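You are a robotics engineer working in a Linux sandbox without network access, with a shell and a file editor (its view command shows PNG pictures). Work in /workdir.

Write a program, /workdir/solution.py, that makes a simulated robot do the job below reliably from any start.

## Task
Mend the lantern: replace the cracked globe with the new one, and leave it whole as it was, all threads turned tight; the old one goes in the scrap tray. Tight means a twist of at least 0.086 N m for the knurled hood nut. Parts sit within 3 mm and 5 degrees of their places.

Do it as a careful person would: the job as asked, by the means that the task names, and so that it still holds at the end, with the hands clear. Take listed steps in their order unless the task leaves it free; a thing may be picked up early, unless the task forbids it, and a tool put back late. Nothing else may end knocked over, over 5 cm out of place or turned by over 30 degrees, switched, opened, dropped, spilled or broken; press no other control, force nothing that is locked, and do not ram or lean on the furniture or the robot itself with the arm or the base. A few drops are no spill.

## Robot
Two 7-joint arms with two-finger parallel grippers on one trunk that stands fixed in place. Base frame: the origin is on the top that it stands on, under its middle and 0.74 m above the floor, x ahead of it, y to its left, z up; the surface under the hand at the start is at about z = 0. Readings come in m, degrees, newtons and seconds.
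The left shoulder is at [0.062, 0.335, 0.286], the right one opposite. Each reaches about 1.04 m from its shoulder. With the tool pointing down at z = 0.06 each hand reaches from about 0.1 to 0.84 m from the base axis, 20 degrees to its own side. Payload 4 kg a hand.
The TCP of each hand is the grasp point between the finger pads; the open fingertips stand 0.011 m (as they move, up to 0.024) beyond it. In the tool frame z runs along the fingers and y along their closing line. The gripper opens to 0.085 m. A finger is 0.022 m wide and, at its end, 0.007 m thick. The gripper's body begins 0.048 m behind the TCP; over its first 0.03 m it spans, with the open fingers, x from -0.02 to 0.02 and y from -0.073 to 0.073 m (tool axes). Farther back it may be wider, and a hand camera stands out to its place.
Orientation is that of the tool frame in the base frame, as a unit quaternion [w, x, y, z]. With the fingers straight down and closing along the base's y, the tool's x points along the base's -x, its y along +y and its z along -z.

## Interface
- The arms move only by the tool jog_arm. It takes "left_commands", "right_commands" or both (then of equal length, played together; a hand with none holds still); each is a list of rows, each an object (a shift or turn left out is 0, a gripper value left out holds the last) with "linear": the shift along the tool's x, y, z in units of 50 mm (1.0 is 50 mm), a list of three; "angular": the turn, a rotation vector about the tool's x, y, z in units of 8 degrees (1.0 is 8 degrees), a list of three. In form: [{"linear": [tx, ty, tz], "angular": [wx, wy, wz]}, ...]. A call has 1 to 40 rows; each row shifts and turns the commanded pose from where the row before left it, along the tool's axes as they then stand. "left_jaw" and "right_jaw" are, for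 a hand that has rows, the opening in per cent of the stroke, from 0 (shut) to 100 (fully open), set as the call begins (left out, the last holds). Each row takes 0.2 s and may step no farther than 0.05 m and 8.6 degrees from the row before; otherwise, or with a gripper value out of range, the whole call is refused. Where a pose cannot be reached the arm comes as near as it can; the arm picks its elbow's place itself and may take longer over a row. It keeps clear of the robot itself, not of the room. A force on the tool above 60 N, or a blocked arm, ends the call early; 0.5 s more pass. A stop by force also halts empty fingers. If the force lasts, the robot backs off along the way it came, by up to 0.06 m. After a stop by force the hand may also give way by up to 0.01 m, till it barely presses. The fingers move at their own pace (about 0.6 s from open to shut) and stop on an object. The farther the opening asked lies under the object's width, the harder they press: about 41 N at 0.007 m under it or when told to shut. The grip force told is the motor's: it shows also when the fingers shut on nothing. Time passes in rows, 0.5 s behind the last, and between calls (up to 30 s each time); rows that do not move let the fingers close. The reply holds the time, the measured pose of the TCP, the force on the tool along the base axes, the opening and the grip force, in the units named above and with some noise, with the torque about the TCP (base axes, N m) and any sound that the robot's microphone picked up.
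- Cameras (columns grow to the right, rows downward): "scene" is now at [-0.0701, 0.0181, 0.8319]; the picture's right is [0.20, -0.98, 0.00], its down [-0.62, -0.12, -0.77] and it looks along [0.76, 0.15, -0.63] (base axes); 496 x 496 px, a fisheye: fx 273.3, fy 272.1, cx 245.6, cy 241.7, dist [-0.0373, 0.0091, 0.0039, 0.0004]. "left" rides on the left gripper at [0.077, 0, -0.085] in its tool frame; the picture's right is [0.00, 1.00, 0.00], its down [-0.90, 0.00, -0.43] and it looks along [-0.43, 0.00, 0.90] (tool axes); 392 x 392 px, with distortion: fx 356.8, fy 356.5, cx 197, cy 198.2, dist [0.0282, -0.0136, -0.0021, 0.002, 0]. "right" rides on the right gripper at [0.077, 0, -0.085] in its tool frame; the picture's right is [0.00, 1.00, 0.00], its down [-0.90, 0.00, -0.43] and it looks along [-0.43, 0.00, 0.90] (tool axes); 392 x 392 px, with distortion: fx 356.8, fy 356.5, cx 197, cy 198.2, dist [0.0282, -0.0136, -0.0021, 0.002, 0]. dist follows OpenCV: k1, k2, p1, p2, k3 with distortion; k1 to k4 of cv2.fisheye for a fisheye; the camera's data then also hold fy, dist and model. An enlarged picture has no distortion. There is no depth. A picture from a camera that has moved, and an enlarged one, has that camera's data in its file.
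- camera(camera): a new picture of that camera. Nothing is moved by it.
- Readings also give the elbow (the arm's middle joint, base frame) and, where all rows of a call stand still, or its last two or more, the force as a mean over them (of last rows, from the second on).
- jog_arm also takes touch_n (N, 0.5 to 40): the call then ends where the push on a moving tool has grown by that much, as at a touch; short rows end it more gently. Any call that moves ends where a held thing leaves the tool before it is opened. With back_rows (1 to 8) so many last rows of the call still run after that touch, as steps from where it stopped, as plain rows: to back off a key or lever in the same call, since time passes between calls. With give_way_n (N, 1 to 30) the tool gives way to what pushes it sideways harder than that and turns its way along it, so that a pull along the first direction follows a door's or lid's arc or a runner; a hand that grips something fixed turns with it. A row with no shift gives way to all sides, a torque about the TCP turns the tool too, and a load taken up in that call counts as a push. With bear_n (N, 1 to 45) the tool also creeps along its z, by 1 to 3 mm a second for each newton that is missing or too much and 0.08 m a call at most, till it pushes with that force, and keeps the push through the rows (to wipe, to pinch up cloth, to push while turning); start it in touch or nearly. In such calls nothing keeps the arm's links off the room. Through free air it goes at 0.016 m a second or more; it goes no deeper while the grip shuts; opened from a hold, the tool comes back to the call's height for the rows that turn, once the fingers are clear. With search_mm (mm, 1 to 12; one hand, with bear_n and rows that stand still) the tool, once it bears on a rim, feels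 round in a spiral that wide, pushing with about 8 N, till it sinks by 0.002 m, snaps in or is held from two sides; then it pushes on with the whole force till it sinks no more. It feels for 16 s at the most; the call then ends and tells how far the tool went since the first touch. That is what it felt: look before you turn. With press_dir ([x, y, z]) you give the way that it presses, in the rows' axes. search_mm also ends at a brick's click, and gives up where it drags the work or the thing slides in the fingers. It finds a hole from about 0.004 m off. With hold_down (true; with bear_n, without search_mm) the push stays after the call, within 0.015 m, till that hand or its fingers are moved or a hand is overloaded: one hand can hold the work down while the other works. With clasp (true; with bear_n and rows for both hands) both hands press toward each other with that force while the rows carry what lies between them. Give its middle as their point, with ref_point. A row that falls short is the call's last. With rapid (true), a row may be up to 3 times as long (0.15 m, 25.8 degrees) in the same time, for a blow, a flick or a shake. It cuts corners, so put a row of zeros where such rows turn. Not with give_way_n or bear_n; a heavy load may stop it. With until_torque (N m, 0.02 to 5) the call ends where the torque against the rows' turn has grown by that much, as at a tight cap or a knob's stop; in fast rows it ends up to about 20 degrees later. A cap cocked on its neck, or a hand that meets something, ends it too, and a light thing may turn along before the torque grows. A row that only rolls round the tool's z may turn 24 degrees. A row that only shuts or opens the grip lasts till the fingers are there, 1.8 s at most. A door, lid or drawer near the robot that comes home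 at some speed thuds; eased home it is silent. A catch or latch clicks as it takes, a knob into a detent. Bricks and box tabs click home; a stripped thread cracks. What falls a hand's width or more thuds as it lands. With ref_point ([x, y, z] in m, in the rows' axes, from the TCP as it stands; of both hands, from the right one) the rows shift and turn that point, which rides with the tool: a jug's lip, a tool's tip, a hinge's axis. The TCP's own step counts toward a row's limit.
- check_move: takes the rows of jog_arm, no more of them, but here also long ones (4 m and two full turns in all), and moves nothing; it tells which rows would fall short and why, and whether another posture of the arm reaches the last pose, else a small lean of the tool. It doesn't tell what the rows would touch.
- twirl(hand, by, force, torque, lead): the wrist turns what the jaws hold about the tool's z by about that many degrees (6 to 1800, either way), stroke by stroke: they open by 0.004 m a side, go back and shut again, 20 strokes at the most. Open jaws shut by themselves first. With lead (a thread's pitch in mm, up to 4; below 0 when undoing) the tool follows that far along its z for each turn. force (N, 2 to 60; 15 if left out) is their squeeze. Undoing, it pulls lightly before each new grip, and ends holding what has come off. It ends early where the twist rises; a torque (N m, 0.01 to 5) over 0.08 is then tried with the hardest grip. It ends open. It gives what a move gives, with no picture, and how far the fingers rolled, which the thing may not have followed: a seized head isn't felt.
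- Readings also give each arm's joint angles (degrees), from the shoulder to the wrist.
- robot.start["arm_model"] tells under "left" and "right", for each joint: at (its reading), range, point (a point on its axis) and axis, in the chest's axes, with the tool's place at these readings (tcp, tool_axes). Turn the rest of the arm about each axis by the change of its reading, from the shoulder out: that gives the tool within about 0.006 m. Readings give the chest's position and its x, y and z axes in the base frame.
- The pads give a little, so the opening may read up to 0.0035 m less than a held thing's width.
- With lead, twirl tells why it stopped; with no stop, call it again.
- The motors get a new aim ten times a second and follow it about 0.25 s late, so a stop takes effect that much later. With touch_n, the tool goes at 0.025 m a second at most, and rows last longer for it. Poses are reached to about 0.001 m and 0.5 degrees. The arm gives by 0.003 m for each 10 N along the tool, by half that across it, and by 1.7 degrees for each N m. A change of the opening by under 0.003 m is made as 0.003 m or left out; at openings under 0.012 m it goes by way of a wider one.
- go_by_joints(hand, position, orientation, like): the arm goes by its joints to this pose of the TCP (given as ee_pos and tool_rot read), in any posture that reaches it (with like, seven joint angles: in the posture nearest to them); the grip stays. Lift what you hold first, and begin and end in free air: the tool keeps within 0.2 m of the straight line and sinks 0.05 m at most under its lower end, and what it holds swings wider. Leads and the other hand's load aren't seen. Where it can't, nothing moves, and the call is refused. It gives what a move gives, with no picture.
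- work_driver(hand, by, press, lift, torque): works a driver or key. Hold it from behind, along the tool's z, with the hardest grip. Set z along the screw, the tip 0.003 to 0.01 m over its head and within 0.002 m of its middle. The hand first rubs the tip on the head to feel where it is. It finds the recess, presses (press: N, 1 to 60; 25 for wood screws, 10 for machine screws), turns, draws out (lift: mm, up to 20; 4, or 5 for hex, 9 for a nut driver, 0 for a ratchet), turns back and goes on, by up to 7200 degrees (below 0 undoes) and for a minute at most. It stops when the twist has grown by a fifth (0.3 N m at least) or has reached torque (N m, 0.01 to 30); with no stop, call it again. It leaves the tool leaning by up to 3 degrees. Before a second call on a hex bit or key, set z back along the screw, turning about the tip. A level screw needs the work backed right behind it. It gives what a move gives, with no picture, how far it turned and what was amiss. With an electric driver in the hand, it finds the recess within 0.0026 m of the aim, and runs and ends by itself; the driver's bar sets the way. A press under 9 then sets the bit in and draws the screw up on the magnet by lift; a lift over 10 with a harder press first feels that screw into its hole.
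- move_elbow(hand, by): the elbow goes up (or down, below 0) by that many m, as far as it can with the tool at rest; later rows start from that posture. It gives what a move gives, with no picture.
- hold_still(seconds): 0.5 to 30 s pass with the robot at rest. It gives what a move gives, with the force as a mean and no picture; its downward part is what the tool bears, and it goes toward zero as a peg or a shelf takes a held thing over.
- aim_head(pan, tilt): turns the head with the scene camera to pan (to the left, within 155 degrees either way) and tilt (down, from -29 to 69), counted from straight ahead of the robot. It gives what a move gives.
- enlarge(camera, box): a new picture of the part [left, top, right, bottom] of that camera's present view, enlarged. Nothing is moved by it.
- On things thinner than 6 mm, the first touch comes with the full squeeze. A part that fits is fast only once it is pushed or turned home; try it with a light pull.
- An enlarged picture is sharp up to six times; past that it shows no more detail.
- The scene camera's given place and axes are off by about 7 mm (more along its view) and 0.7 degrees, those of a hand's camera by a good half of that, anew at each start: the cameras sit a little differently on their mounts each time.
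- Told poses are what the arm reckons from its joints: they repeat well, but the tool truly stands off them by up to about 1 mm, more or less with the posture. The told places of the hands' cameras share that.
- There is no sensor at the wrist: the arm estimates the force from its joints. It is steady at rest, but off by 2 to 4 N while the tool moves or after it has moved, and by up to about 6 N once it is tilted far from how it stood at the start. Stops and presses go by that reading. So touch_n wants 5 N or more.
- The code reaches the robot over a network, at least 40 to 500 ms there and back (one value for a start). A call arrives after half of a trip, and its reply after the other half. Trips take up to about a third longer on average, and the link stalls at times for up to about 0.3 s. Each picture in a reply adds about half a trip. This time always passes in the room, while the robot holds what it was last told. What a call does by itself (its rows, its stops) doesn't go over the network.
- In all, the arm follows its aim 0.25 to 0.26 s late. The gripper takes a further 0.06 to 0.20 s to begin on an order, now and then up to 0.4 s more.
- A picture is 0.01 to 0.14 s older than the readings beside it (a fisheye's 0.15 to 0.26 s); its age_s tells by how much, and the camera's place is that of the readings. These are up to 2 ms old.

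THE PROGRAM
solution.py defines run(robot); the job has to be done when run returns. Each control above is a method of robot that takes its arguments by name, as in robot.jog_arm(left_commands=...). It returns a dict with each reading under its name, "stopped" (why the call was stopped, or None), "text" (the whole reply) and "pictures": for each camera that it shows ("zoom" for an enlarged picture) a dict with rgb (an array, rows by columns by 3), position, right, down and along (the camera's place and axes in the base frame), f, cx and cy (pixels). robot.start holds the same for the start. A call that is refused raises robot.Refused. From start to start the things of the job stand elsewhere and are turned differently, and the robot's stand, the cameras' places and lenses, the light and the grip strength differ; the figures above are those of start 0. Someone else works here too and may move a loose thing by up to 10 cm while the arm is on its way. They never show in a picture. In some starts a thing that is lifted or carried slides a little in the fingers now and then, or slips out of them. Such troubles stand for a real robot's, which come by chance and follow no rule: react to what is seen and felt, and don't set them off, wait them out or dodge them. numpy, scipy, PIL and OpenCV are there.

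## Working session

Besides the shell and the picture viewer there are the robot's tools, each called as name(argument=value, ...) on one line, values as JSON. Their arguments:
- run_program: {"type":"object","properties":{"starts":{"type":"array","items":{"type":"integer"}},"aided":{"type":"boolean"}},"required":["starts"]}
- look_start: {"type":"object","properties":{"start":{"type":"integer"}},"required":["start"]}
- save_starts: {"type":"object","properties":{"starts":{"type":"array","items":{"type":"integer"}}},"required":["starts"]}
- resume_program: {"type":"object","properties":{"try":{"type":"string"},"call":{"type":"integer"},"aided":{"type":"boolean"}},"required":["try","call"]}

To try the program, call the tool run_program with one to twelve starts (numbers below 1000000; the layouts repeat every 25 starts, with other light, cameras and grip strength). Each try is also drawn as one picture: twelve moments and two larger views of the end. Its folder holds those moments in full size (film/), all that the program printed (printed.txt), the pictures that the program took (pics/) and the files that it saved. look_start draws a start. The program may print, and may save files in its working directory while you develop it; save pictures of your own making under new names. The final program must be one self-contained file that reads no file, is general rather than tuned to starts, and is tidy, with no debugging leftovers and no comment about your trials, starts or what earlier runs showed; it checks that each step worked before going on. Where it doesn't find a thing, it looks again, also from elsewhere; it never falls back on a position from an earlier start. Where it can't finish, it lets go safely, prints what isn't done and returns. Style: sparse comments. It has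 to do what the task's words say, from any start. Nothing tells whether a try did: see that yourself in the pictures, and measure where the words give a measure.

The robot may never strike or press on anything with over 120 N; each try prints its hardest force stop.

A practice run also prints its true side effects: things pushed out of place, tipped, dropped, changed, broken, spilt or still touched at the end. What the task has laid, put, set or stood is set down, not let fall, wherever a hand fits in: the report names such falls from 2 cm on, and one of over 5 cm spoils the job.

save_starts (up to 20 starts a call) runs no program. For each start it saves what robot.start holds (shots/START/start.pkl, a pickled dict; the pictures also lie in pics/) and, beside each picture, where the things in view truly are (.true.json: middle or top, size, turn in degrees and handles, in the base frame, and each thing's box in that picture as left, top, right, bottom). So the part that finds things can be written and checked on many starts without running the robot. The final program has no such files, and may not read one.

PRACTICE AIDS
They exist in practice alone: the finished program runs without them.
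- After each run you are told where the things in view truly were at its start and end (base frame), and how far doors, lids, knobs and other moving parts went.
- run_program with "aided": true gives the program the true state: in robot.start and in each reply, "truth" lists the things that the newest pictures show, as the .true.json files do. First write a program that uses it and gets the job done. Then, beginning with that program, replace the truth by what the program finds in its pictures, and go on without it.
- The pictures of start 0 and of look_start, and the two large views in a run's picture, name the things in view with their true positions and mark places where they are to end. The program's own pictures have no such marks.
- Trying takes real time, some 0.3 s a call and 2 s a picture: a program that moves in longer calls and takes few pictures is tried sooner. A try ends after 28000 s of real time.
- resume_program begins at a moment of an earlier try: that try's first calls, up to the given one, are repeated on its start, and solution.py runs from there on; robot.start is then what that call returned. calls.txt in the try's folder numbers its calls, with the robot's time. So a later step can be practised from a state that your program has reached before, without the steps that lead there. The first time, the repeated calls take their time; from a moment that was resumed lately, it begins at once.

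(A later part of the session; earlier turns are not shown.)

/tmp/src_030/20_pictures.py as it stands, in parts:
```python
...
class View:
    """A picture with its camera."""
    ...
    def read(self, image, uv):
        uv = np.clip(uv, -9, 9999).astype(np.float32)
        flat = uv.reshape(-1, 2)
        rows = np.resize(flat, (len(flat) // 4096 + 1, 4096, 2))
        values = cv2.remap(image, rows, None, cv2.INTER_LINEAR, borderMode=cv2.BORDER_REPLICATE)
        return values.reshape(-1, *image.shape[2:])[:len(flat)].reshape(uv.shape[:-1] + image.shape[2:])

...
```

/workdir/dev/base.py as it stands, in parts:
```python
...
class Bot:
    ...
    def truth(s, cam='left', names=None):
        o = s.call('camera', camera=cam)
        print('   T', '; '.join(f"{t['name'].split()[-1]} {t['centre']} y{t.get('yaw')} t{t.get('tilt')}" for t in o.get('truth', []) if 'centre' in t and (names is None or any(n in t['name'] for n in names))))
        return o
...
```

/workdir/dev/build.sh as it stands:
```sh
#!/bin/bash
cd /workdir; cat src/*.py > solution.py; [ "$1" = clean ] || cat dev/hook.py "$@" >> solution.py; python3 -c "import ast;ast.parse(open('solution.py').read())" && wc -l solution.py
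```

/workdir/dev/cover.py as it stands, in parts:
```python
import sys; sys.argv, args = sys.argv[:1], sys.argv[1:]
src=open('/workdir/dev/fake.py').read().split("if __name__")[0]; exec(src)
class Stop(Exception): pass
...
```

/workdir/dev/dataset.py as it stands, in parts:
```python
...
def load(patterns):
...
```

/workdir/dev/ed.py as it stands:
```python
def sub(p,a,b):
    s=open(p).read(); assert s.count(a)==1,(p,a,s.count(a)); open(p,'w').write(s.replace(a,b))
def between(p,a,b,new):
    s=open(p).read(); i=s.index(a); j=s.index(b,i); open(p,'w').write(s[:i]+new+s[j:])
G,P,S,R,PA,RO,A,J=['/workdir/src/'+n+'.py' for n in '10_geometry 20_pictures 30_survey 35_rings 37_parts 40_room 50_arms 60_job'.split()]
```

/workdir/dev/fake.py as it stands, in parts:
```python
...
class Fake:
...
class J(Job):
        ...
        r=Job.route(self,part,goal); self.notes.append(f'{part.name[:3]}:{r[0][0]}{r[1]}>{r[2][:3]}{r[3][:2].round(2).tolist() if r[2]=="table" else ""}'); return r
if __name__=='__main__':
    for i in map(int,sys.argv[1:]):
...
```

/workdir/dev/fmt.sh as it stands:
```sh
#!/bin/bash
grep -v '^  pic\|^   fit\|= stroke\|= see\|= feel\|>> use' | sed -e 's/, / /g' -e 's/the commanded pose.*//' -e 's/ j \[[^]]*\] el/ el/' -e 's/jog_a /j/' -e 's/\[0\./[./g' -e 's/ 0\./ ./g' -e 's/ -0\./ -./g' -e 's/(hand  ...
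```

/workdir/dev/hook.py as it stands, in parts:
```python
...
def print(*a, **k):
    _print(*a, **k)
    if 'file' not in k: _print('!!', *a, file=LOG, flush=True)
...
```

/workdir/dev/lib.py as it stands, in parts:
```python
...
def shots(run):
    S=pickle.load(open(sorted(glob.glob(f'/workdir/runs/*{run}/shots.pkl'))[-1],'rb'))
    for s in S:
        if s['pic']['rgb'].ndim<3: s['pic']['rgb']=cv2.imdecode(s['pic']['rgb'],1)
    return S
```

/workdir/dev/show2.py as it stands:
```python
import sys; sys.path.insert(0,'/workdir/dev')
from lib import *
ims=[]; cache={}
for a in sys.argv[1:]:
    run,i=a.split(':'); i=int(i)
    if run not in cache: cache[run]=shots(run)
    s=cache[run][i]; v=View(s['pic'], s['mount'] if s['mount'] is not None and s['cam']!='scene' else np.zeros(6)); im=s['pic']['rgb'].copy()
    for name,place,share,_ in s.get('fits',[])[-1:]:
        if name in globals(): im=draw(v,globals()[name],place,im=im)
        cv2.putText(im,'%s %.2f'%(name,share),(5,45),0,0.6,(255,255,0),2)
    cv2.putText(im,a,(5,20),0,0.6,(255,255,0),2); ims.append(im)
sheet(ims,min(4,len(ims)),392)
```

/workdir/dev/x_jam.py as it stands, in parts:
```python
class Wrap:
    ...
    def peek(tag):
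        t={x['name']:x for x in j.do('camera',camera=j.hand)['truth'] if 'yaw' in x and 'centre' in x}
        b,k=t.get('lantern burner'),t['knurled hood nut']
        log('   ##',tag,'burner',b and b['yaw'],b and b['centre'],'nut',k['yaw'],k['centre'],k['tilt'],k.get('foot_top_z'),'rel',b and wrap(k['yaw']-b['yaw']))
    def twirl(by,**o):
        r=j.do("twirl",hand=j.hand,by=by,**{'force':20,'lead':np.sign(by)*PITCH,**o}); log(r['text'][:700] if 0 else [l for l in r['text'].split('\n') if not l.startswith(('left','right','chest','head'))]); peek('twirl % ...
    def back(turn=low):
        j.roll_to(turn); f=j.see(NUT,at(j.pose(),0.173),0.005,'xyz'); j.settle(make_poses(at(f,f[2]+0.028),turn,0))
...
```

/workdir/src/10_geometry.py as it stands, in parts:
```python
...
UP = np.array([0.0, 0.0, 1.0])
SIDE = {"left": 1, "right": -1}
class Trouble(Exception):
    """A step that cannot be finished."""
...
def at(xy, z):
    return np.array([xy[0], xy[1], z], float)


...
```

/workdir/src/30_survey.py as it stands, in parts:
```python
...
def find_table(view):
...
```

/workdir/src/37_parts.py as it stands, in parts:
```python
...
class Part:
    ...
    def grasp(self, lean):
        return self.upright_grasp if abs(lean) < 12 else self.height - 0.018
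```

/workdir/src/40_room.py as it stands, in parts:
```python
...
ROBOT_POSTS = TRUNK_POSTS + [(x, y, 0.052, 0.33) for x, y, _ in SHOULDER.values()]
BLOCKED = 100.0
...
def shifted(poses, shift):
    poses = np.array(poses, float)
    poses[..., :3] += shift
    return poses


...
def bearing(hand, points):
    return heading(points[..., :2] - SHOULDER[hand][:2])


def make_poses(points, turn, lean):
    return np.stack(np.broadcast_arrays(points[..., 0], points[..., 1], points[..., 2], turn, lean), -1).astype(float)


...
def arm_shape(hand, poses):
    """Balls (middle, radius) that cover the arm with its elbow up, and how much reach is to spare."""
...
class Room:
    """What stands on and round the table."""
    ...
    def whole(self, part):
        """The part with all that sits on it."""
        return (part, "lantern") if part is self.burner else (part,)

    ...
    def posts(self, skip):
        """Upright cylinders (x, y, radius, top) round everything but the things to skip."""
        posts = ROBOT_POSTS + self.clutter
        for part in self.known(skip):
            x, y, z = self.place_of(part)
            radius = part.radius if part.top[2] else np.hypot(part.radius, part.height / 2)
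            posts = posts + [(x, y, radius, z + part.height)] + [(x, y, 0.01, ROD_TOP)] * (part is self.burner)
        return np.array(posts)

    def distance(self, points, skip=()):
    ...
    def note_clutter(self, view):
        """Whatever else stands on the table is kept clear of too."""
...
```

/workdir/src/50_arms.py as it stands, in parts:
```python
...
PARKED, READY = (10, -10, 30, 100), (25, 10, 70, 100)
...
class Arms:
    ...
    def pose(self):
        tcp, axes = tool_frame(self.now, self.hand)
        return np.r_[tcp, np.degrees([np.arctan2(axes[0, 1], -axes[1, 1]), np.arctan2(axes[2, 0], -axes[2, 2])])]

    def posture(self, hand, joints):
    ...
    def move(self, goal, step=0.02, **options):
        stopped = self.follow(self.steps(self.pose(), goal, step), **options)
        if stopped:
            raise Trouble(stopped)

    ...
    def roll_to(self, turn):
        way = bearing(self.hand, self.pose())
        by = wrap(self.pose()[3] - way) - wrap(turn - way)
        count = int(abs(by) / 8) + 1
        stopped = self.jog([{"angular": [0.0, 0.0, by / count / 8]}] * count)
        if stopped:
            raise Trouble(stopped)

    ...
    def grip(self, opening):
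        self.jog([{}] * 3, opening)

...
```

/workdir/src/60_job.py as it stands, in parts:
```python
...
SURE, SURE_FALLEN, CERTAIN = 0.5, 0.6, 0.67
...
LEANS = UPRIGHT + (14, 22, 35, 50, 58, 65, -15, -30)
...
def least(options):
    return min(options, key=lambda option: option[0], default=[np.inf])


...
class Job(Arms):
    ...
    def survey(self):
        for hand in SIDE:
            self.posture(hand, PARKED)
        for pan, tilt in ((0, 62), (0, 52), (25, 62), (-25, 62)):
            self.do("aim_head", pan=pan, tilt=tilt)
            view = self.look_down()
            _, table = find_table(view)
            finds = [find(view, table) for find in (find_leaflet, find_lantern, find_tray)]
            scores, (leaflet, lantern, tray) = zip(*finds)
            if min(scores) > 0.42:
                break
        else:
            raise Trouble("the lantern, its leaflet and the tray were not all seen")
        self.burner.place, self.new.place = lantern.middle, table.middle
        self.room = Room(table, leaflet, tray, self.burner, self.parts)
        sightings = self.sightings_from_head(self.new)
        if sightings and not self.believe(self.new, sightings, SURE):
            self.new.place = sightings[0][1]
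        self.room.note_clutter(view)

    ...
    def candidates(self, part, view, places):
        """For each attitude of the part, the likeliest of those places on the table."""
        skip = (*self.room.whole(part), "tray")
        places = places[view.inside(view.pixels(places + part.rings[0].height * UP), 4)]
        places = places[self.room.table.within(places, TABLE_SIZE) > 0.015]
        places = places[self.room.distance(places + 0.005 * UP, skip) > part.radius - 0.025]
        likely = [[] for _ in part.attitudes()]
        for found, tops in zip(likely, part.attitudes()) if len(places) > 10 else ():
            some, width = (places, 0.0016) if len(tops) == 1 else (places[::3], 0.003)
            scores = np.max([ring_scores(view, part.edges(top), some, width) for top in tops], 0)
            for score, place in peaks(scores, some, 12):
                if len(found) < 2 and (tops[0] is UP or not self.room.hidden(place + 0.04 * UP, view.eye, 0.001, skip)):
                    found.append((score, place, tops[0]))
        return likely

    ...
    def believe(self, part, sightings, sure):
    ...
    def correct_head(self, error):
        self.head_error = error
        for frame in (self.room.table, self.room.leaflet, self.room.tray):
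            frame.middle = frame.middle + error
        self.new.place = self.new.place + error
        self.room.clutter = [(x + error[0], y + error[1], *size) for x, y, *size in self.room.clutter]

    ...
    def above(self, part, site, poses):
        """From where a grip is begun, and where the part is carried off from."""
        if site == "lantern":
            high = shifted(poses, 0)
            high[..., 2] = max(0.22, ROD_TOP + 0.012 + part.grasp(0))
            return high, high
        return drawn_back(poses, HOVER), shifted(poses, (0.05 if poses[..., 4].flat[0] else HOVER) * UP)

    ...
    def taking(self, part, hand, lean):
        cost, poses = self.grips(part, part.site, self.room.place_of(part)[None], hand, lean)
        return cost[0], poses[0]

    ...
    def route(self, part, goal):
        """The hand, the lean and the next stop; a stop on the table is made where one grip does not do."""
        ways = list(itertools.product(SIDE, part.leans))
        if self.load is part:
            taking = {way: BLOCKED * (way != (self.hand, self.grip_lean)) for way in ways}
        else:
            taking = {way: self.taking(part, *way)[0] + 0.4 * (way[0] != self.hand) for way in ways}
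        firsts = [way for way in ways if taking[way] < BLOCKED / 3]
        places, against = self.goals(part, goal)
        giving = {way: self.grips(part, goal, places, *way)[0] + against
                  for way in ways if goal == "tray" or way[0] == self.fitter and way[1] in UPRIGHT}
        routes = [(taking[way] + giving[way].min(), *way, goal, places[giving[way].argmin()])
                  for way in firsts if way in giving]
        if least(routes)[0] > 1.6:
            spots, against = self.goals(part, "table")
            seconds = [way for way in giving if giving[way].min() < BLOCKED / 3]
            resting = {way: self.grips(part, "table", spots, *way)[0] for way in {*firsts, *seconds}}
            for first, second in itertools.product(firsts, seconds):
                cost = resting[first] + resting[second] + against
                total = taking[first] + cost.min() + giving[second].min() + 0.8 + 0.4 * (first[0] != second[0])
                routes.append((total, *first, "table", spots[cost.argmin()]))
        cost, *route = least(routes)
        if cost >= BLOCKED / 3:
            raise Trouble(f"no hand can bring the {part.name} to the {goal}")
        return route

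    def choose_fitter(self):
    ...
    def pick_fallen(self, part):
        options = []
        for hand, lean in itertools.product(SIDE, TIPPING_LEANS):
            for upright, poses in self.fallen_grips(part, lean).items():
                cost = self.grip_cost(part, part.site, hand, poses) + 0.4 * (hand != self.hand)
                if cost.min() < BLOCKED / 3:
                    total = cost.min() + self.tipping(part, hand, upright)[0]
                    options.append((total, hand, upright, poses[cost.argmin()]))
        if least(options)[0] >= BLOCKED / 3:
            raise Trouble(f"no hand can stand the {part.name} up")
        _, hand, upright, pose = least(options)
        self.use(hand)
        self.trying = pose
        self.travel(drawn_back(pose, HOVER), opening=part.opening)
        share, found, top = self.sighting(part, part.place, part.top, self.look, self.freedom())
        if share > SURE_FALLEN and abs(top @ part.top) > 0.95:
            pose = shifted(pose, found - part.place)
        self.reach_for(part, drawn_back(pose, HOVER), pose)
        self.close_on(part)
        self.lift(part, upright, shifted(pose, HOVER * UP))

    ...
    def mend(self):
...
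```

```bash
cd /workdir && grep -n "sighting\|CAL" runs/034_start607/log.txt | head -5 | cut -c1-200; for r in 597 647; do echo == $r; awk '/>> unscrew/{p=1} />> lift/{if(p) exit} p' runs/034_start$r/log.txt | grep -v "pic\|fit\|= see" | tail -32 | dev/fmt.sh | cut -c1-230; done
```

```text
14:  = sighting (new globe, [0.8997, -0.1001, 0.0], [0.0, 0.0, 1.0], method) -> (0.4137, [0.9006, -0.1002, 0.0], [0.0, 0.0, 1.0])
17:  = sighting (new globe, [0.6553, -0.0028, 0.0], [0.0, 0.0, 1.0], method) -> (0, [0.6553, -0.0, 0.0], [0.0, 0.0, 1.0])
20:  = sighting (new globe, [0.6643, -0.002, 0.0], [0.0, 0.0, 1.0], method) -> (0, [0.6553, 0.0005, 0.0], [0.0, 0.0, 1.0])
41:   CAL ([0.5577, -0.0011, 0.0], [-2.6627, -2.7354, -7.5135, 0.1425, 0.0245, -0.077], 0.0002)
48:  = sighting (new globe, [1.0413, 0.001, 0.0], [0.0, 0.0, 1.0], method, xyz) -> (0.198, [1.0396, 0.0034, 0.0], [0.0, 0.0, 1.0])
== 597
  = regrip_nut (-105.9994) -> .004
229.8 twirl 0 ((by -240.0)) [.6818 -.122 .2011] [134.1 .0] F [.6 -.3 -1.6] Tz .01 g .0383 .1 el .04 ['fingers rolled: -240.0' 'strokes: 2']
235.5 j23  [.6819 -.1221 .2014] [-45.9 .4] F [-1.2 1.5 -1.5] Tz -.07 g .0383 .1 el .02 
  = regrip_nut (-45.9994) -> .0053
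238.2 j3 ((right_jaw 17.65)) [.6821 -.1223 .201] [-45.8 .0] F [.9 .8 -1.8] Tz -.02 g .0252 30.0 el .02 
240.8 j8  [.6817 -.1223 .2008] [-106.4 -.0] F [.0 .2 -1.4] Tz .09 g .0252 29.4 el .04 
254.2 twirl 0 ((by -240.0)) [.6813 -.1218 .2014] [133.8 .0] F [.8 .0 .1] Tz -.01 g .0383 .2 el .04 ['fingers rolled: -240.0' 'strokes: 2']
259.7 j23  [.6811 -.1215 .2014] [-45.9 .1] F [.3 -.6 -1.0] Tz .12 g .0383 .0 el .02 
261.6 j1  [.6823 -.1227 .2024] [-45.6 .2] F [-0.9 1.4 -1.9] Tz .08 g .0383 .0 el .01 
262.7 j1  [.6819 -.1222 .2016] [-46.2 -.3] F [.1 -.4 -2.0] Tz -.01 g .0383 .1 el .02 
  = regrip_nut (-45.9994) -> .0058
264.6 j3 ((right_jaw 17.65)) [.682 -.1221 .2019] [-46.2 -.3] F [-0.4 -.2 -1.7] Tz .07 g .0249 29.3 el .02 
267.1 j8  [.6818 -.122 .2017] [-106.3 .2] F [-1.5 -.3 -.9] Tz .05 g .0249 29.9 el .03 
280.4 twirl 0 ((by -240.0)) [.6814 -.1218 .2024] [133.8 .1] F [-1.3 -1.7 -2.5] Tz .01 g .0383 .0 el .04 ['fingers rolled: -240.0' 'strokes: 2']
285.9 j23  [.6816 -.1218 .2028] [-46.3 .0] F [-2.4 -1.3 .2] Tz .19 g .0383 .0 el .02 
287.6 j1  [.6817 -.123 .2024] [-45.5 .0] F [-1.2 .3 -1.1] Tz .16 g .0383 .0 el .02 
  = regrip_nut (-45.9994) -> .0065
289.7 j3 ((right_jaw 17.65)) [.6818 -.1223 .2024] [-45.5 .0] F [.5 2.3 -1.7] Tz .15 g .0252 29.2 el .02 
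292.3 j8  [.6816 -.1224 .2022] [-106.4 .0] F [-1.0 -1.1 -1.2] Tz -.03 g .0252 29.1 el .03 
305.7 twirl 0 ((by -240.0)) [.6817 -.1219 .2028] [133.6 -.0] F [-1.0 .1 1.7] Tz -.02 g .0383 .1 el .04 ['fingers rolled: -240.0' 'strokes: 2']
311.2 j23  [.6824 -.122 .2027] [-45.9 .1] F [-1.6 .5 -.6] Tz .02 g .0383 .1 el .02 
  = regrip_nut (-45.9994) -> .0064
313.7 j3 ((right_jaw 17.65)) [.6823 -.1221 .2025] [-45.8 .1] F [-1.7 .4 -.5] Tz .02 g .0252 29.3 el .02 
316.3 j8  [.6819 -.1219 .2025] [-106.3 .2] F [-1.3 -.1 .1] Tz -.01 g .0252 29.4 el .03 
337.1 twirl 0 ((by -240.0)) [.6805 -.1214 .2028] [132.7 .0] F [-1.2 -.7 -.9] Tz .02 g .0383 .1 el .04 ['fingers rolled: -240.0' 'strokes: 3']
342.8 j23  [.6807 -.121 .2036] [-46.1 -.1] F [-1.1 -.8 -.8] Tz .15 g .0383 .2 el .01 
344.6 j1  [.6817 -.1234 .2019] [-45.9 .3] F [-1.5 -.3 -1.5] Tz .16 g .0383 .1 el .02 
345.9 j1  [.682 -.1226 .2018] [-45.9 -.1] F [-1.9 1.0 -1.6] Tz .07 g .0383 .2 el .02 
  = regrip_nut (-45.9994) -> .0067
347.9 j3 ((right_jaw 17.65)) [.6819 -.1226 .2019] [-46.1 -.1] F [-2.2 .7 -1.7] Tz .02 g .0255 30.1 el .02 
350.5 j8  [.6816 -.1227 .2017] [-106.1 -.0] F [-0.7 .0 -1.8] Tz .16 g .0252 29.0 el .03 
361.5 twirl 0 ((by -240.0)) [.6813 -.1221 .2069] [134.0 .2] F [-3.9 -.4 -1.7] Tz -.02 g .0252 30.2 el .04 ['fingers rolled: -240.0' 'strokes: 2' 'stopped: it has come off its thread and is s
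== 647
209.8 j1  [.6814 -.1227 .2007] [-46.1 .2] F [.2 -.3 .6] Tz .08 g .0409 .0 el .02 
210.7 j1  [.6832 -.1234 .2014] [-46.0 -.2] F [-0.9 -.1 .4] Tz .16 g .0409 .0 el .01 
211.6 j1  [.6821 -.1229 .2014] [-46.0 -.2] F [-0.6 .2 .3] Tz .11 g .0409 .0 el .01 
  = regrip_nut (-46.0992) -> .0054
213.3 j3 ((right_jaw 17.65)) [.6818 -.123 .2017] [-46.0 .2] F [-0.3 -.2 .8] Tz .14 g .0267 38.4 el .01 
215.6 j8  [.6817 -.123 .2014] [-106.4 .1] F [-1.3 .2 1.4] Tz .18 g .0267 37.9 el .03 
228.7 twirl 0 ((by -240.0)) [.6814 -.123 .2022] [133.8 -.1] F [-0.5 .6 .7] Tz .18 g .0403 .0 el .04 ['fingers rolled: -240.0' 'strokes: 2']
234.0 j23  [.6811 -.1228 .2024] [-45.9 .0] F [.0 .1 1.8] Tz -.16 g .0403 .0 el .02 
235.2 j1  [.6823 -.1229 .2012] [-45.8 .0] F [-0.1 .1 2.0] Tz -.1 g .0403 .2 el .02 
  = regrip_nut (-46.0992) -> .0057
236.9 j3 ((right_jaw 17.65)) [.6821 -.1231 .2015] [-45.8 .0] F [-3.1 -.2 2.8] Tz -.1 g .0267 37.9 el .01 
239.2 j8  [.6824 -.1231 .2015] [-106.4 .0] F [-2.9 -.8 .9] Tz .18 g .0267 37.9 el .03 
252.3 twirl 0 ((by -240.0)) [.6817 -.1224 .2018] [133.5 -.1] F [-0.9 .6 1.5] Tz .22 g .0403 .1 el .04 ['fingers rolled: -240.0' 'strokes: 2']
257.5 j23  [.6818 -.1216 .2017] [-46.0 .0] F [.7 1.5 .9] Tz .14 g .0403 .0 el .01 
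258.8 j1  [.6818 -.1237 .2029] [-45.9 .0] F [1.0 1.8 .8] Tz .12 g .0403 .2 el .01 
  = regrip_nut (-46.0992) -> .0066
260.5 j3 ((right_jaw 17.65)) [.6821 -.1232 .203] [-46.4 -.0] F [2.6 2.7 .5] Tz .08 g .0264 37.8 el .01 
262.8 j8  [.6815 -.1235 .2028] [-105.7 .1] F [.4 .8 1.1] Tz .03 g .0264 38.0 el .03 
276.4 twirl 0 ((by -240.0)) [.6811 -.123 .2032] [134.1 -.3] F [-0.8 .3 2.3] Tz .13 g .0403 .0 el .04 ['fingers rolled: -240.0' 'strokes: 2']
281.8 j23  [.6811 -.1229 .2035] [-46.1 .2] F [-0.6 .0 1.5] Tz .18 g .0403 .1 el .02 
283.0 j1  [.6822 -.1242 .2021] [-45.9 .1] F [-0.7 .6 1.7] Tz .16 g .0403 .0 el .01 
  = regrip_nut (-46.0992) -> .0066
284.7 j3 ((right_jaw 17.65)) [.6821 -.124 .2024] [-45.9 .2] F [-0.6 .6 2.1] Tz .16 g .0264 38.3 el .01 
287.0 j8  [.6814 -.1238 .2024] [-106.0 .1] F [-3.5 -.9 2.2] Tz .05 g .0264 37.3 el .03 
307.9 twirl 0 ((by -240.0)) [.681 -.1235 .2026] [133.0 .0] F [.0 .0 1.3] Tz .21 g .0397 .0 el .04 ['fingers rolled: -240.0' 'strokes: 3']
313.1 j23  [.6811 -.1235 .203] [-46.4 .3] F [.3 -.6 1.1] Tz .12 g .0397 .0 el .02 
314.4 j1  [.6817 -.1248 .2016] [-45.8 -.0] F [.0 -.3 1.3] Tz .07 g .0397 .1 el .02 
315.5 j1  [.6823 -.1245 .2027] [-46.2 -.3] F [.0 -.5 1.0] Tz .09 g .0397 .1 el .02 
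  = regrip_nut (-46.0992) -> .0067
317.2 j3 ((right_jaw 17.65)) [.6827 -.125 .2032] [-46.2 -.3] F [-2.0 -1.6 2.0] Tz .08 g .0267 37.9 el .02 
319.5 j8  [.6821 -.125 .2031] [-105.9 .0] F [-2.1 -.5 2.1] Tz -.04 g .0267 37.6 el .03 
330.2 twirl 0 ((by -240.0)) [.6819 -.124 .2083] [133.8 .4] F [.3 -.3 1.5] Tz .05 g .0267 37.8 el .04 ['fingers rolled: -240.0' 'strokes: 2' 'stopped: it has come off its thread and is still 
```

```bash
cd /workdir && awk '$0 ~ /2[5-9][0-9]\./' runs/034_start597/calls.txt | cut -c1-110 | head -30; ls dev; grep -c "strokes: 3" runs/0[23]*/log.txt | grep -v ":0"
```

```text
73 254.2 s twirl
74 259.7 s jog_arm
75 260.2 s enlarge
76 261.6 s jog_arm
77 262.7 s jog_arm
78 264.6 s jog_arm
79 267.1 s jog_arm
80 280.4 s twirl
81 285.9 s jog_arm
82 286.3 s enlarge
83 287.6 s jog_arm
84 289.7 s jog_arm
85 292.3 s jog_arm
base.py
build.sh
bundle.py
collect.py
cover.py
ctx.sh
dataset.py
ed.py
elbows.py
fake.py
fl.sh
fmt.sh
geo.py
held.pkl
hook.py
keep
lg.sh
lib.py
mk_lying.py
mont.py
shots013.pkl
show.py
show2.py
slips.py
t_cal.py
t_clutter.py
t_conf.py
t_far.py
t_globe.py
t_hand.py
t_lying.py
t_lying2.py
t_map.py
t_mast.py
t_models.py
t_near.py
t_nut.py
t_old.py
t_prof.py
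t_room.py
t_sooty.py
t_sooty2.py
t_sooty3.py
t_table.py
t_tube.py
t_unscrew.py
v1.py
v2.py
v3.py
x_drop.py
x_hand.py
x_jam.py
x_jam1.py
x_lay.py
x_lay1.py
x_lay2.py
x_tight.py
runs/020_start0/log.txt:1
runs/020_start1/log.txt:1
runs/020_start11/log.txt:1
runs/020_start8/log.txt:1
runs/021_start206/log.txt:4
runs/021_start207/log.txt:1
runs/021_start208/log.txt:1
runs/021_start211/log.txt:1
runs/021_start212/log.txt:1
runs/021_start222/log.txt:127
runs/023_start201/log.txt:1
runs/023_start206/log.txt:1
runs/023_start222/log.txt:1
runs/023_start302/log.txt:1
runs/023_start303/log.txt:1
runs/023_start304/log.txt:1
runs/023_start310/log.txt:1
runs/023_start313/log.txt:1
runs/023_start314/log.txt:1
runs/023_start316/log.txt:1
runs/023_start323/log.txt:1
runs/026_start309/log.txt:1
runs/026_start404/log.txt:1
runs/026_start405/log.txt:1
runs/026_start409/log.txt:1
runs/026_start414/log.txt:1
runs/026_start415/log.txt:1
runs/026_start417/log.txt:1
runs/026_start418/log.txt:1
runs/026_start419/log.txt:1
runs/026_start420/log.txt:2
runs/026_start424/log.txt:1
runs/028_start450/log.txt:1
runs/029_start475/log.txt:1
runs/029_start477/log.txt:1
runs/029_start486/log.txt:1
runs/030_start501/log.txt:1
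runs/030_start503/log.txt:1
runs/030_start504/log.txt:1
runs/030_start507/log.txt:1
runs/030_start509/log.txt:1
runs/030_start513/log.txt:1
runs/030_start515/log.txt:1
runs/030_start516/log.txt:1
runs/030_start517/log.txt:1
runs/030_start519/log.txt:1
runs/032_start400/log.txt:1
runs/032_start450/log.txt:1
runs/032_start524/log.txt:1
runs/032_start552/log.txt:1
runs/032_start555/log.txt:1
runs/032_start558/log.txt:1
runs/032_start560/log.txt:1
runs/032_start564/log.txt:1
runs/032_start568/log.txt:1
runs/032_start571/log.txt:1
runs/032_start573/log.txt:1
runs/033_start576/log.txt:1
runs/033_start578/log.txt:1
runs/033_start579/log.txt:1
runs/033_start581/log.txt:1
runs/033_start584/log.txt:1
runs/033_start586/log.txt:1
runs/033_start588/log.txt:1
runs/033_start590/log.txt:1
runs/033_start591/log.txt:1
runs/033_start592/log.txt:1
runs/033_start594/log.txt:1
runs/034_start582/log.txt:1
runs/034_start595/log.txt:1
runs/034_start597/log.txt:2
runs/034_start608/log.txt:1
runs/034_start610/log.txt:1
runs/034_start612/log.txt:1
runs/034_start622/log.txt:1
runs/034_start631/log.txt:1
runs/034_start633/log.txt:1
runs/034_start637/log.txt:1
runs/034_start647/log.txt:2
```

```bash
cd /workdir && cat dev/x_jam.py; echo ------; cat dev/x_jam1.py; ls -d runs/02[245]*; for d in runs/022*; do echo $d; head -c 1800 $d/printed.txt; done
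```

```text
class Wrap:
    def __init__(s, robot):
        s.r=robot; pics={h: robot.camera(camera=h)['pictures'][h] for h in SIDE}
        s.start={**robot.hold_still(seconds=0.5),'pictures':pics}
    def __getattr__(s,n): return getattr(s.r,n)
def _run(robot):
    j=Job(Wrap(robot)); j.hand=j.fitter='right'; j.mounts['right']=np.array([0.5632,-0.9448,-4.0026,-0.1997,-0.0236,0.0018]); j.burner.place=np.array([0.6811,-0.1229,0]); nut=j.nut
    low=j.pose()[3]; high=low+250
    def peek(tag):
        t={x['name']:x for x in j.do('camera',camera=j.hand)['truth'] if 'yaw' in x and 'centre' in x}
        b,k=t.get('lantern burner'),t['knurled hood nut']
        log('   ##',tag,'burner',b and b['yaw'],b and b['centre'],'nut',k['yaw'],k['centre'],k['tilt'],k.get('foot_top_z'),'rel',b and wrap(k['yaw']-b['yaw']))
    def twirl(by,**o):
        r=j.do("twirl",hand=j.hand,by=by,**{'force':20,'lead':np.sign(by)*PITCH,**o}); log(r['text'][:700] if 0 else [l for l in r['text'].split('\n') if not l.startswith(('left','right','chest','head'))]); peek('twirl %s %s'%(by,o)); return j.holds(nut)
    def back(turn=low):
        j.roll_to(turn); f=j.see(NUT,at(j.pose(),0.173),0.005,'xyz'); j.settle(make_poses(at(f,f[2]+0.028),turn,0))
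    peek('start')
    EXPERIMENT(j,nut,low,high,peek,twirl,back)
------
def EXPERIMENT(j,nut,low,high,peek,twirl,back):
    if twirl(-60): return
    back()
    j.grip(nut.shut); peek('gripped')
    for _ in range(2):
        j.wrench(-4,8); peek('wrenched')
    j.grip(0.04); peek('open'); back()
    if twirl(-60): return
    back(low+100)
    j.grip(nut.shut); j.wrench(4,15); peek('forward'); j.grip(0.04); back()
    if twirl(-200): return
runs/022_start222
runs/024_start0
runs/025_start0
runs/022_start222
```

```bash
cd /workdir && grep "##\|rolled" runs/022_start222/log.txt | grep -v twirl.0 | cut -c1-250
cat > dev/x_jam2.py <<'EOF'
def EXPERIMENT(j,nut,low,high,peek,twirl,back):
    j.grip(nut.shut); peek('gripped')
    for _ in range(4):
        j.roll_to(j.pose()[3]-15); peek('rolled -15')
    for _ in range(10):
        j.roll_to(j.pose()[3]+24); peek('rolled 24')
    j.move(shifted(j.pose(),0.004*UP),0.002); peek('lifted')
EOF
grep CAL runs/034_start597/log.txt; dev/build.sh dev/x_jam.py dev/x_jam2.py
```

```text
   ## start burner -158.0 [0.682, -0.123, 0.089] nut -129.0 [0.682, -0.123, 0.181] 0 [0.174, 0.187] rel 29.0
['time: 295.0', 'fingers rolled: -60.0', 'strokes: 2']
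   ## twirl -60 {} burner -102.0 [0.682, -0.122, 0.089] nut -71.0 [0.682, -0.122, 0.181] 0 [0.175, 0.188] rel 31.0
   ## gripped burner -102.0 [0.682, -0.122, 0.089] nut -72.0 [0.682, -0.122, 0.181] 0 [0.174, 0.188] rel 30.0
   ## wrenched burner -102.0 [0.682, -0.122, 0.089] nut -71.0 [0.682, -0.122, 0.181] 0 [0.174, 0.187] rel 31.0
   ## wrenched burner -99.0 [0.683, -0.122, 0.089] nut -68.0 [0.683, -0.122, 0.181] 0 [0.174, 0.187] rel 31.0
   ## open burner -99.0 [0.683, -0.122, 0.089] nut -68.0 [0.683, -0.122, 0.181] 0 [0.175, 0.188] rel 31.0
['time: 335.2', 'fingers rolled: -60.0', 'strokes: 2']
   ## twirl -60 {} burner -57.0 [0.684, -0.123, 0.089] nut -26.0 [0.684, -0.123, 0.181] 0 [0.175, 0.188] rel 31.0
   ## forward burner -57.0 [0.684, -0.123, 0.089] nut -88.0 [0.684, -0.123, 0.181] 0 [0.174, 0.187] rel -31.0
['time: 365.5', 'fingers rolled: -200.0', 'strokes: 2', 'stopped: it has come off its thread and is still held']
   ## twirl -200 {} burner -57.0 [0.684, -0.123, 0.089] nut 117.0 [0.684, -0.123, 0.186] 1 [0.179, 0.192] rel 174.0
   CAL ([0.6814, -0.1217, 0.0], [-0.9148, -0.9876, -2.8354, 0.1762, -0.1812, -0.1317], 0.0002)
1608 solution.py
```

```bash
cd /workdir && sed -i 's/np.array(\[0.5632,-0.9448,-4.0026,-0.1997,-0.0236,0.0018\])/np.array([-0.9148,-0.9876,-2.8354,0.1762,-0.1812,-0.1317])/' dev/x_jam.py && cat > dev/x_jam2.py <<'EOF'
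def EXPERIMENT(j,nut,low,high,peek,twirl,back):
    low-=60
    for _ in range(5):
        j.grip(nut.shut); peek('gripped')
        j.roll_to(low); peek('forward')
        if twirl(-240): return
        back(low+60)
EOF
dev/build.sh dev/x_jam.py dev/x_jam2.py
```

```text
1608 solution.py
```

resume_program(try="034_start597", call=83, aided=true)

```text
start 597: the program ran to its end; ended at 308 s after 10 calls; force stops 0; side effects: gl nut is still touched; picture: runs/035_start597/film.png
truly, at the start (base frame, m): lantern burner middle [0.681, -0.123, 0.089], turned -158.0 degrees; new globe middle [0.858, -0.113, 0.033], turned 124.0 degrees; globe guard middle [0.681, -0.123, 0.11], turned -158.0 degrees; lantern hood middle [0.681, -0.123, 0.155], turned -158.0 degrees; knurled hood nut middle [0.681, -0.123, 0.175], turned -158.0 degrees; cracked globe middle [0.681, -0.123, 0.109], turned -158.0 degrees; scrap tray top [0.516, 0.056, 0.004], turned 25.0 degrees; lantern leaflet middle [0.338, -0.181, 0.133], turned 171.0 degrees; scrap tray middle [0.516, 0.056, 0.013], turned 25.0 degrees
truly, at the end (base frame, m): lantern burner middle [0.681, -0.123, 0.089], turned -158.0 degrees; new globe middle [0.858, -0.113, 0.033], turned 124.0 degrees; globe guard middle [0.681, -0.123, 0.11], turned -158.0 degrees; lantern hood middle [0.681, -0.123, 0.155], turned -158.0 degrees; knurled hood nut middle [0.682, -0.123, 0.186], turned -69.0 degrees; cracked globe middle [0.681, -0.123, 0.109], turned -158.0 degrees; scrap tray top [0.516, 0.056, 0.004], turned 25.0 degrees; scrap tray middle [0.516, 0.056, 0.013], turned 25.0 degrees; lantern leaflet middle [0.338, -0.181, 0.133], turned 171.0 degrees; starch caddy lid middle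 [1.063, 0.041, 0.094], turned to -0.0 degrees (shut 0.0, open 105.0); starch caddy middle [1.06, 0.04, 0.045], turned 103.0 degrees
truly, parts that move: starch caddy lid turns from 0 (shut) to 105 (open) degrees: -0 at the start, -0 to -0 on the way, -0 at the end
```

```bash
cd /workdir && grep "##\|rolled" $(ls -d runs/*_start597 | tail -1)/log.txt | grep -v twirl.0 | cut -c1-250
```

```text
   ## start burner -158.0 [0.681, -0.123, 0.089] nut 111.0 [0.681, -0.123, 0.181] 0 [0.174, 0.187] rel -91.0
   ## gripped burner -158.0 [0.681, -0.123, 0.089] nut 112.0 [0.681, -0.123, 0.181] 0 [0.174, 0.187] rel -90.0
   ## forward burner -158.0 [0.681, -0.123, 0.089] nut 52.0 [0.681, -0.123, 0.181] 0 [0.174, 0.187] rel -150.0
['time: 307.6', 'fingers rolled: -240.0', 'strokes: 2', 'stopped: it has come off its thread and is still held']
   ## twirl -240 {} burner -158.0 [0.681, -0.123, 0.089] nut -69.0 [0.682, -0.123, 0.186] 1 [0.179, 0.192] rel 89.0
```

```bash
cd /workdir && sed -n 42,75p runs/034_start607/log.txt | grep -v "pic\|fit" | dev/fmt.sh | cut -c1-170; cat > dev/replan.py <<'EOF'
"""Rebuilds a run's room from its survey picture."""
import sys; sys.argv, args = sys.argv[:1], sys.argv[1:]
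exec(open('/workdir/dev/fake.py').read().split("if __name__")[0])
def shots(run):
    S=pickle.load(open(sorted(glob.glob(f'/workdir/runs/*{run}/shots.pkl'))[-1],'rb'))[:1]
    for s in S: s['pic']['rgb']=cv2.imdecode(s['pic']['rgb'],1)
    return S
def job_for(run):
    i=int(run.split('start')[1])%25; j=J(Fake(i)); j.notes=[]; v=View(shots(run)[0]['pic']); t=find_table(v)[1]
    l,la,tr=(f(v,t)[1] for f in (find_leaflet,find_lantern,find_tray)); T=geo.truth(i)
    j.burner.place=la.middle; j.room=Room(t,l,tr,j.burner,j.parts); true=at(T['lantern hood']['centre'],0)
    j.new.place=t.middle; j.room.note_clutter(v); j.correct_head(true-la.middle); j.burner.place=true
    j.believe(j.new,[(1,at(T['new globe']['centre'],0),UP)],0.5)
    for hand in SIDE: j.posture(hand, PARKED)
    j.survey=lambda: None
    return j
if __name__=='__main__':
    for run in args:
        j=job_for(run)
        try: j.mend()
        except Trouble as e: j.notes.append('FAIL '+repr(e))
        print(run,' '.join(j.notes).replace('new:l0>lan gua:l0>lan hoo:l0>lan nut:l0>lan','ok').replace('new:r0>lan gua:r0>lan hoo:r0>lan nut:r0>lan','ok'),flush=True)
EOF
python3 - <<'EOF'
import sys; sys.argv=['x']; src=open('/workdir/dev/replan.py').read().rsplit("if __name__=='__main__'",1)[0]; exec(src)
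for run in ('034_start607','034_start582'):
    j=job_for(run); r=j.room; print(run,'table',r.table.middle,r.table.angle,'leaf',r.leaflet.middle,r.leaflet.angle,[np.round(c[:2],2).tolist() for c in r.clutter if c[0]<1.05])
    j.fitter='left'
    for hand in SIDE:
        print(hand,[(l,round(float(j.taking(j.new,hand,l)[0]),1)) for l in LEANS])
        for lean in (22,35,50,58):
            p=make_poses(j.new.place+j.new.grasp(lean)*UP,bearing(hand,j.new.place),lean)
            o=[]
            for q in (p,*j.above(j.new,'table',p)):
                m,rad,spare=arm_shape(hand,q); d=r.distance(m,(j.new,))-rad; o.append('clear %.3f@%d spare %.3f'%(d.min(),d.argmin(),spare))
            print('  ',lean,o)
EOF
```

```text
>> search (new globe)
56.3 j26  [.7302 -.0187 .1818] [-27.5 50.0] F [.0 .4 1.5] Tz -.15 g .0851 .0 el .01 
  = sighting (new globe [1.0413 .001 .0] [.0 .0 1.0] method xyz) -> (0.198 [1.0396 .0034 .0] [.0 .0 1.0])
  = sighting (new globe [.8663 -.119 .0] [.0 .0 1.0] method xyz) -> (0.201 [.8701 -.1166 .0] [.0 .0 1.0])
62.6 j17  [.4116 .1737 .4221] [-25.5 .2] F [1.5 -.7 .4] Tz .1 g .0851 .0 el .01 
65.7 go_by 0 ((hand left)) [.3599 .2828 .8408] [-10.1 59.9] F [1.9 .4 2.3] Tz -.11 g .0851 .0 el .00 
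  = sighting (new globe [.6576 -.0039 .0] [.0 .0 1.0] method) -> (0 [.6494 -.005 .0] [.0 .0 1.0])
  = sighting (new globe [.4172 -.3717 .0] [.0 .0 1.0] method) -> (0.1822 [.3987 -.366 .0] [.0 .0 1.0])
  = sighting (new globe [.6425 -.0086 .0] [.0 .0 1.0] method) -> (0 [.6579 -.0091 .0] [.0 .0 1.0])
75.8 go_by 0 ((hand left)) [.409 .1732 .4449] [-25.0 .0] F [1.2 -.1 1.3] Tz .09 g .0851 .0 el .00 
79.9 j15  [.7248 -.0798 .2478] [-32.1 24.9] F [1.0 .1 .0] Tz .04 g .0851 .0 el .01 
034_start607 table [ 0.544 -0.023  0.   ] -1 leaf [ 0.477 -0.239  0.   ] 186 []
left [(0, 100.5), (6, 100.6), (14, 100.7), (22, 100.8), (35, 100.9), (50, 0.7), (58, 0.8), (65, 1.4), (-15, 100.7), (-30, 100.9)]
   22 ['clear 0.103@19 spare -0.103', 'clear 0.123@21 spare -0.083', 'clear 0.129@21 spare -0.107']
   35 ['clear 0.080@18 spare -0.040', 'clear 0.105@21 spare -0.003', 'clear 0.115@21 spare -0.043']
   50 ['clear 0.062@17 spare 0.019', 'clear 0.075@15 spare 0.073', 'clear 0.102@21 spare 0.020']
   58 ['clear 0.037@17 spare 0.041', 'clear 0.036@15 spare 0.103', 'clear 0.071@16 spare 0.045']
right [(0, 101.3), (6, 101.4), (14, 101.6), (22, 101.7), (35, 0.6), (50, 0.8), (58, 1.3), (65, 1.8), (-15, 101.1), (-30, 101.1)]
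   22 ['clear -0.007@21 spare -0.032', 'clear 0.002@21 spare -0.012', 'clear 0.000@21 spare -0.036']
   35 ['clear 0.024@21 spare 0.031', 'clear 0.065@21 spare 0.068', 'clear 0.036@21 spare 0.029']
   50 ['clear 0.032@15 spare 0.069', 'clear 0.032@14 spare 0.097', 'clear 0.055@15 spare 0.091']
   58 ['clear 0.008@15 spare 0.112', 'clear 0.008@14 spare 0.175', 'clear 0.032@15 spare 0.116']
034_start582 table [ 0.544 -0.025  0.   ] 179 leaf [ 0.477 -0.241  0.   ] 186 []
left [(0, 100.5), (6, 100.6), (14, 100.7), (22, 100.8), (35, 100.9), (50, 0.7), (58, 0.8), (65, 1.4), (-15, 100.7), (-30, 100.9)]
   22 ['clear 0.103@19 spare -0.103', 'clear 0.123@21 spare -0.083', 'clear 0.129@21 spare -0.107']
   35 ['clear 0.080@18 spare -0.040', 'clear 0.105@21 spare -0.003', 'clear 0.115@21 spare -0.043']
   50 ['clear 0.062@17 spare 0.019', 'clear 0.075@15 spare 0.073', 'clear 0.102@21 spare 0.020']
   58 ['clear 0.037@17 spare 0.041', 'clear 0.036@15 spare 0.103', 'clear 0.071@16 spare 0.045']
right [(0, 101.2), (6, 101.3), (14, 101.6), (22, 101.7), (35, 0.6), (50, 0.8), (58, 1.3), (65, 1.8), (-15, 101.1), (-30, 101.1)]
   22 ['clear -0.005@21 spare -0.032', 'clear 0.004@21 spare -0.012', 'clear 0.002@21 spare -0.036']
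   35 ['clear 0.024@21 spare 0.031', 'clear 0.065@21 spare 0.068', 'clear 0.036@21 spare 0.029']
   50 ['clear 0.034@15 spare 0.069', 'clear 0.033@14 spare 0.097', 'clear 0.056@15 spare 0.091']
   58 ['clear 0.010@15 spare 0.112', 'clear 0.009@14 spare 0.175', 'clear 0.034@15 spare 0.116']
```

```bash
cd /workdir && sed -n 75,100p runs/034_start607/log.txt | dev/fmt.sh | cut -c1-170; sed -n 44,52p runs/034_start607/log.txt | grep pic;  python3 dev/show2.py 034_start607:0 034_start607:7 034_start607:14 034_start607:16 034_start607:26 034_start607:27 034_start607:28
```

```text
  = sighting (new globe [.8739 -.0661 .0] [.0 .0 1.0] method xyz) -> (0.1419 [.8689 -.0731 .0] [.0 .0 1.0])
  = sighting (new globe [.9364 -.0661 .0] [.0 .0 1.0] method xyz) -> (0.1587 [.9377 -.0641 .0] [.0 .0 1.0])
86.0 j16  [.8465 -.0537 .1846] [-26.4 50.1] F [.3 -.1 2.2] Tz .0 g .0851 .0 el .01 
  = sighting (new globe [1.0238 .0104 .0] [.0 .0 1.0] method xyz) -> (0.1852 [1.0292 .0014 .0] [.0 .0 1.0])
  = sighting (new globe [1.1688 -.0371 .0] [.0 .0 1.0] method xyz) -> (0.2978 [1.1666 -.0237 .0] [.0 .0 1.0])
92.0 j14  [.7194 .0988 .2482] [-19.5 25.1] F [.2 -.2 2.1] Tz -.02 g .0851 .0 el .01 
  = sighting (new globe [.8424 -.0486 .0] [.0 .0 1.0] method xyz) -> (0.1253 [.8395 -.0492 .0] [.0 .0 1.0])
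  = sighting (new globe [.8424 -.0736 .0] [.0 .0 1.0] method xyz) -> (0.1237 [.8409 -.0799 .0] [.0 .0 1.0])
96.3 j6  [.8381 .114 .1841] [-16.1 49.8] F [.3 .2 1.2] Tz -.02 g .0851 .0 el .01 
  pic 14 left
  pic 15 left
  pic 16 left
```

View /workdir/pics/m.png

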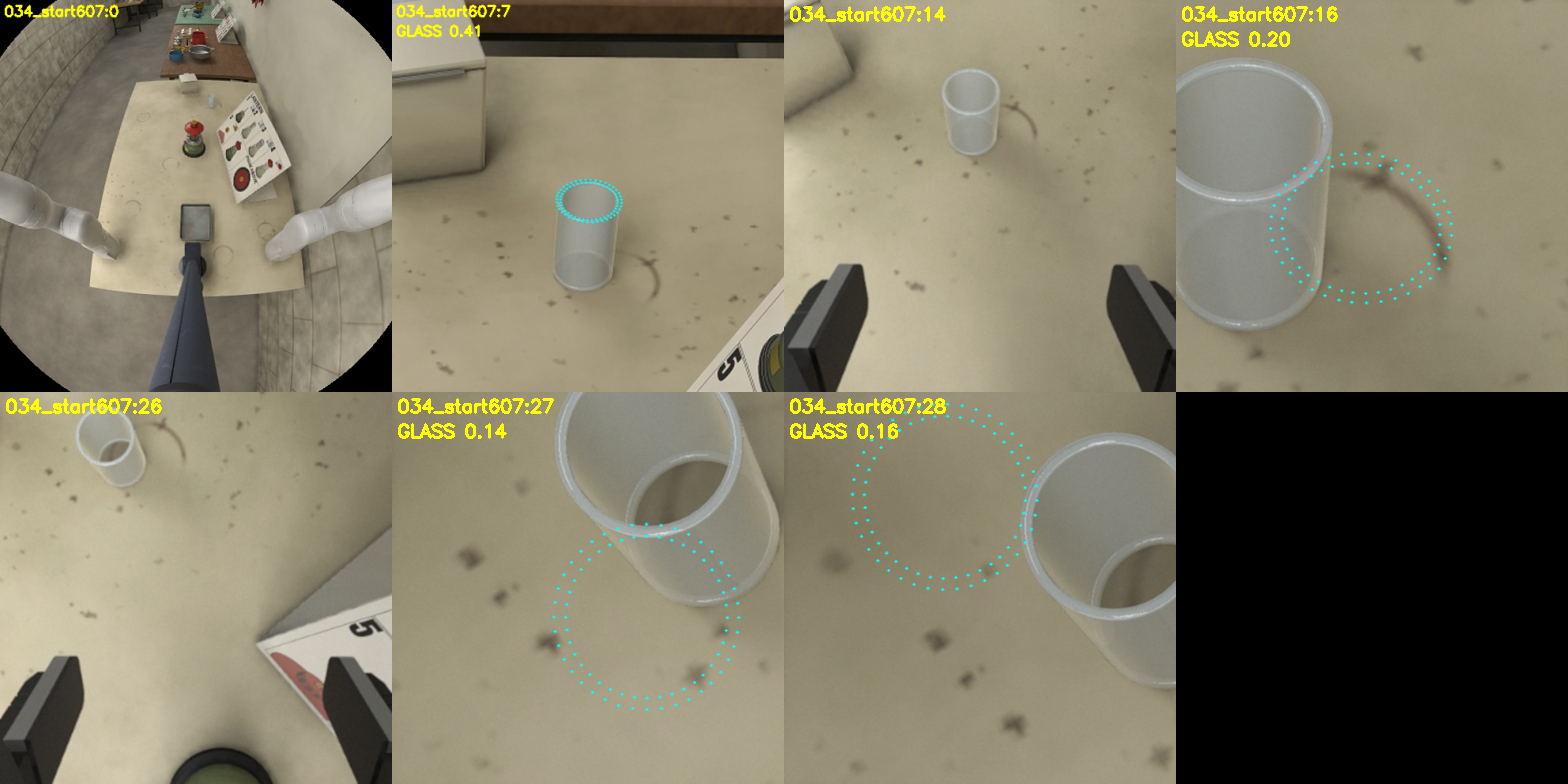

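```bash
cd /workdir && grep -B2 "= sighting" runs/034_start607/log.txt | grep -B1 "share 0.[5-9]" | cut -c1-150; cat > /tmp/e.py <<'EOF'
exec(open('/workdir/dev/ed.py').read())
sub(RO,'posts = ROBOT_POSTS + self.clutter\n','posts = ROBOT_POSTS + ([] if "clutter" in skip else self.clutter)\n')
sub(J,'skip = (*self.room.whole(part), "tray")','skip = (*self.room.whole(part), "tray", "clutter")')
EOF
python3 /tmp/e.py
# survey shares of the true globe over all runs
for f in runs/02[36]*/log.txt runs/03[0234]*/log.txt; do echo -n "$(echo $f | sed 's/.*start\([0-9]*\).*/\1/'):"; sed -n '1,/CAL/p' $f | grep "fit GLASS" | sed 's/.*share //' | sort -r | head -2 | paste -sd/ | tr '\n' ' '; done
```

```text
  pic 40 right
   fit GLASS [1.1698, -0.2944, 0.0005] share 0.50
--
  pic 140 right
   fit GLASS [1.1576, -0.2844, 0.0042] share 0.54
--
  pic 141 right
   fit GLASS [1.1447, -0.2865, -0.0034] share 0.50
201:0.98 206:0.89 222:0.57 302:0.74 303:0.97 304:1.00 309:1.00 310:0.70 313:0.89 314:1.00 316:0.98 323:1.00 309:0.99 400:0.98 404:1.00 405:0.95 409:0.90 414:0.99 415:1.00 417:1.00 418:0.99 419:0.91 420:0.78 424:1.00 400:0.94/0.33 501:1.00/0.23 503:0.81/0.20 504:0.91/0.43 507:0.73/0.35 509:1.00/0.21 513:0.99/0.20 515:1.00/0.32 516:0.99/0.20 517:1.00/0.56 519:0.73/0.68 524:1.00/0.38 400:0.89/0.34 450:0.88/0.84 524:1.00/0.39 552:0.89/0.39 555:0.96/0.95 558:0.72/0.28 560:0.79/0.24 562:0.76/0.71 564:0.99/0.47 568:0.80/0.21 571:1.00/0.33 573:1.00/0.27 576:0.98/0.23 578:0.95/0.28 579:0.99/0.24 581:1.00/0.22 582:0.35/0.33 584:0.63/0.31 586:0.76/0.35 588:0.95/0.44 590:1.00/0.29 591:0.98/0.25 592:1.00/0.40 594:0.81/0.78 582:0.40/0.33 595:0.99/0.31 597:0.86/0.34 607:0.41/0.30 608:0.65/0.34 610:0.79/0.32 612:0.79/0.27 622:0.87/0.28 631:1.00/0.25 633:0.82/0.33 637:0.73/0.69 647:0.81/0.33 
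```

```bash
cd /workdir && cat > /tmp/e.py <<'EOF'
exec(open('/workdir/dev/ed.py').read())
sub(J,'not self.believe(self.new, sightings, SURE)','not self.believe(self.new, sightings, CERTAIN)')
sub(J,'''        if cost >= BLOCKED / 3:
            raise Trouble(f"no hand can bring''','''        if cost >= BLOCKED / 3:
            if part.site == "table":
                part.site = "lost"
            raise Trouble(f"no hand can bring''')
sub(J,'''        if least(options)[0] >= BLOCKED / 3:
            raise Trouble(f"no hand can stand''','''        if least(options)[0] >= BLOCKED / 3:
            part.site = "lost"
            raise Trouble(f"no hand can stand''')
EOF
python3 /tmp/e.py; dev/build.sh; python3 dev/replan.py 034_start607 033_start594 033_start584 033_start579 032_start564 032_start524
```

```text
1586 solution.py
034_start607 nut:l0>tab[0.42, 0.16] hoo:l0>tab[0.6, 0.22] gua:l0>tab[0.38, 0.02] cra:l0>tra new:r35>tab[0.27, 0.2] ok stroke 250
033_start594 nut:l0>tab[0.28, 0.19] hoo:l0>tab[0.64, 0.28] gua:l0>tab[0.43, -0.05] cra:l0>tra new:l22>tab[0.58, -0.02] ok stroke 250
033_start584 nut:r0>tab[0.25, -0.05] hoo:r0>tab[0.16, 0.16] gua:r0>tab[0.58, -0.29] cra:r0>tra ok stroke 250
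033_start579 nut:r0>tab[0.14, 0.16] hoo:r0>tab[0.17, -0.11] gua:r0>tab[0.44, 0.16] cra:r0>tra ok stroke 250
032_start564 nut:r0>tab[0.25, -0.12] hoo:r0>tab[0.52, -0.33] gua:r0>tab[0.34, 0.18] cra:r0>tra ok stroke 250
032_start524 nut:r0>tab[0.31, -0.12] hoo:r0>tab[0.19, -0.09] gua:r0>tab[0.4, 0.21] cra:r0>tra ok stroke 250
```

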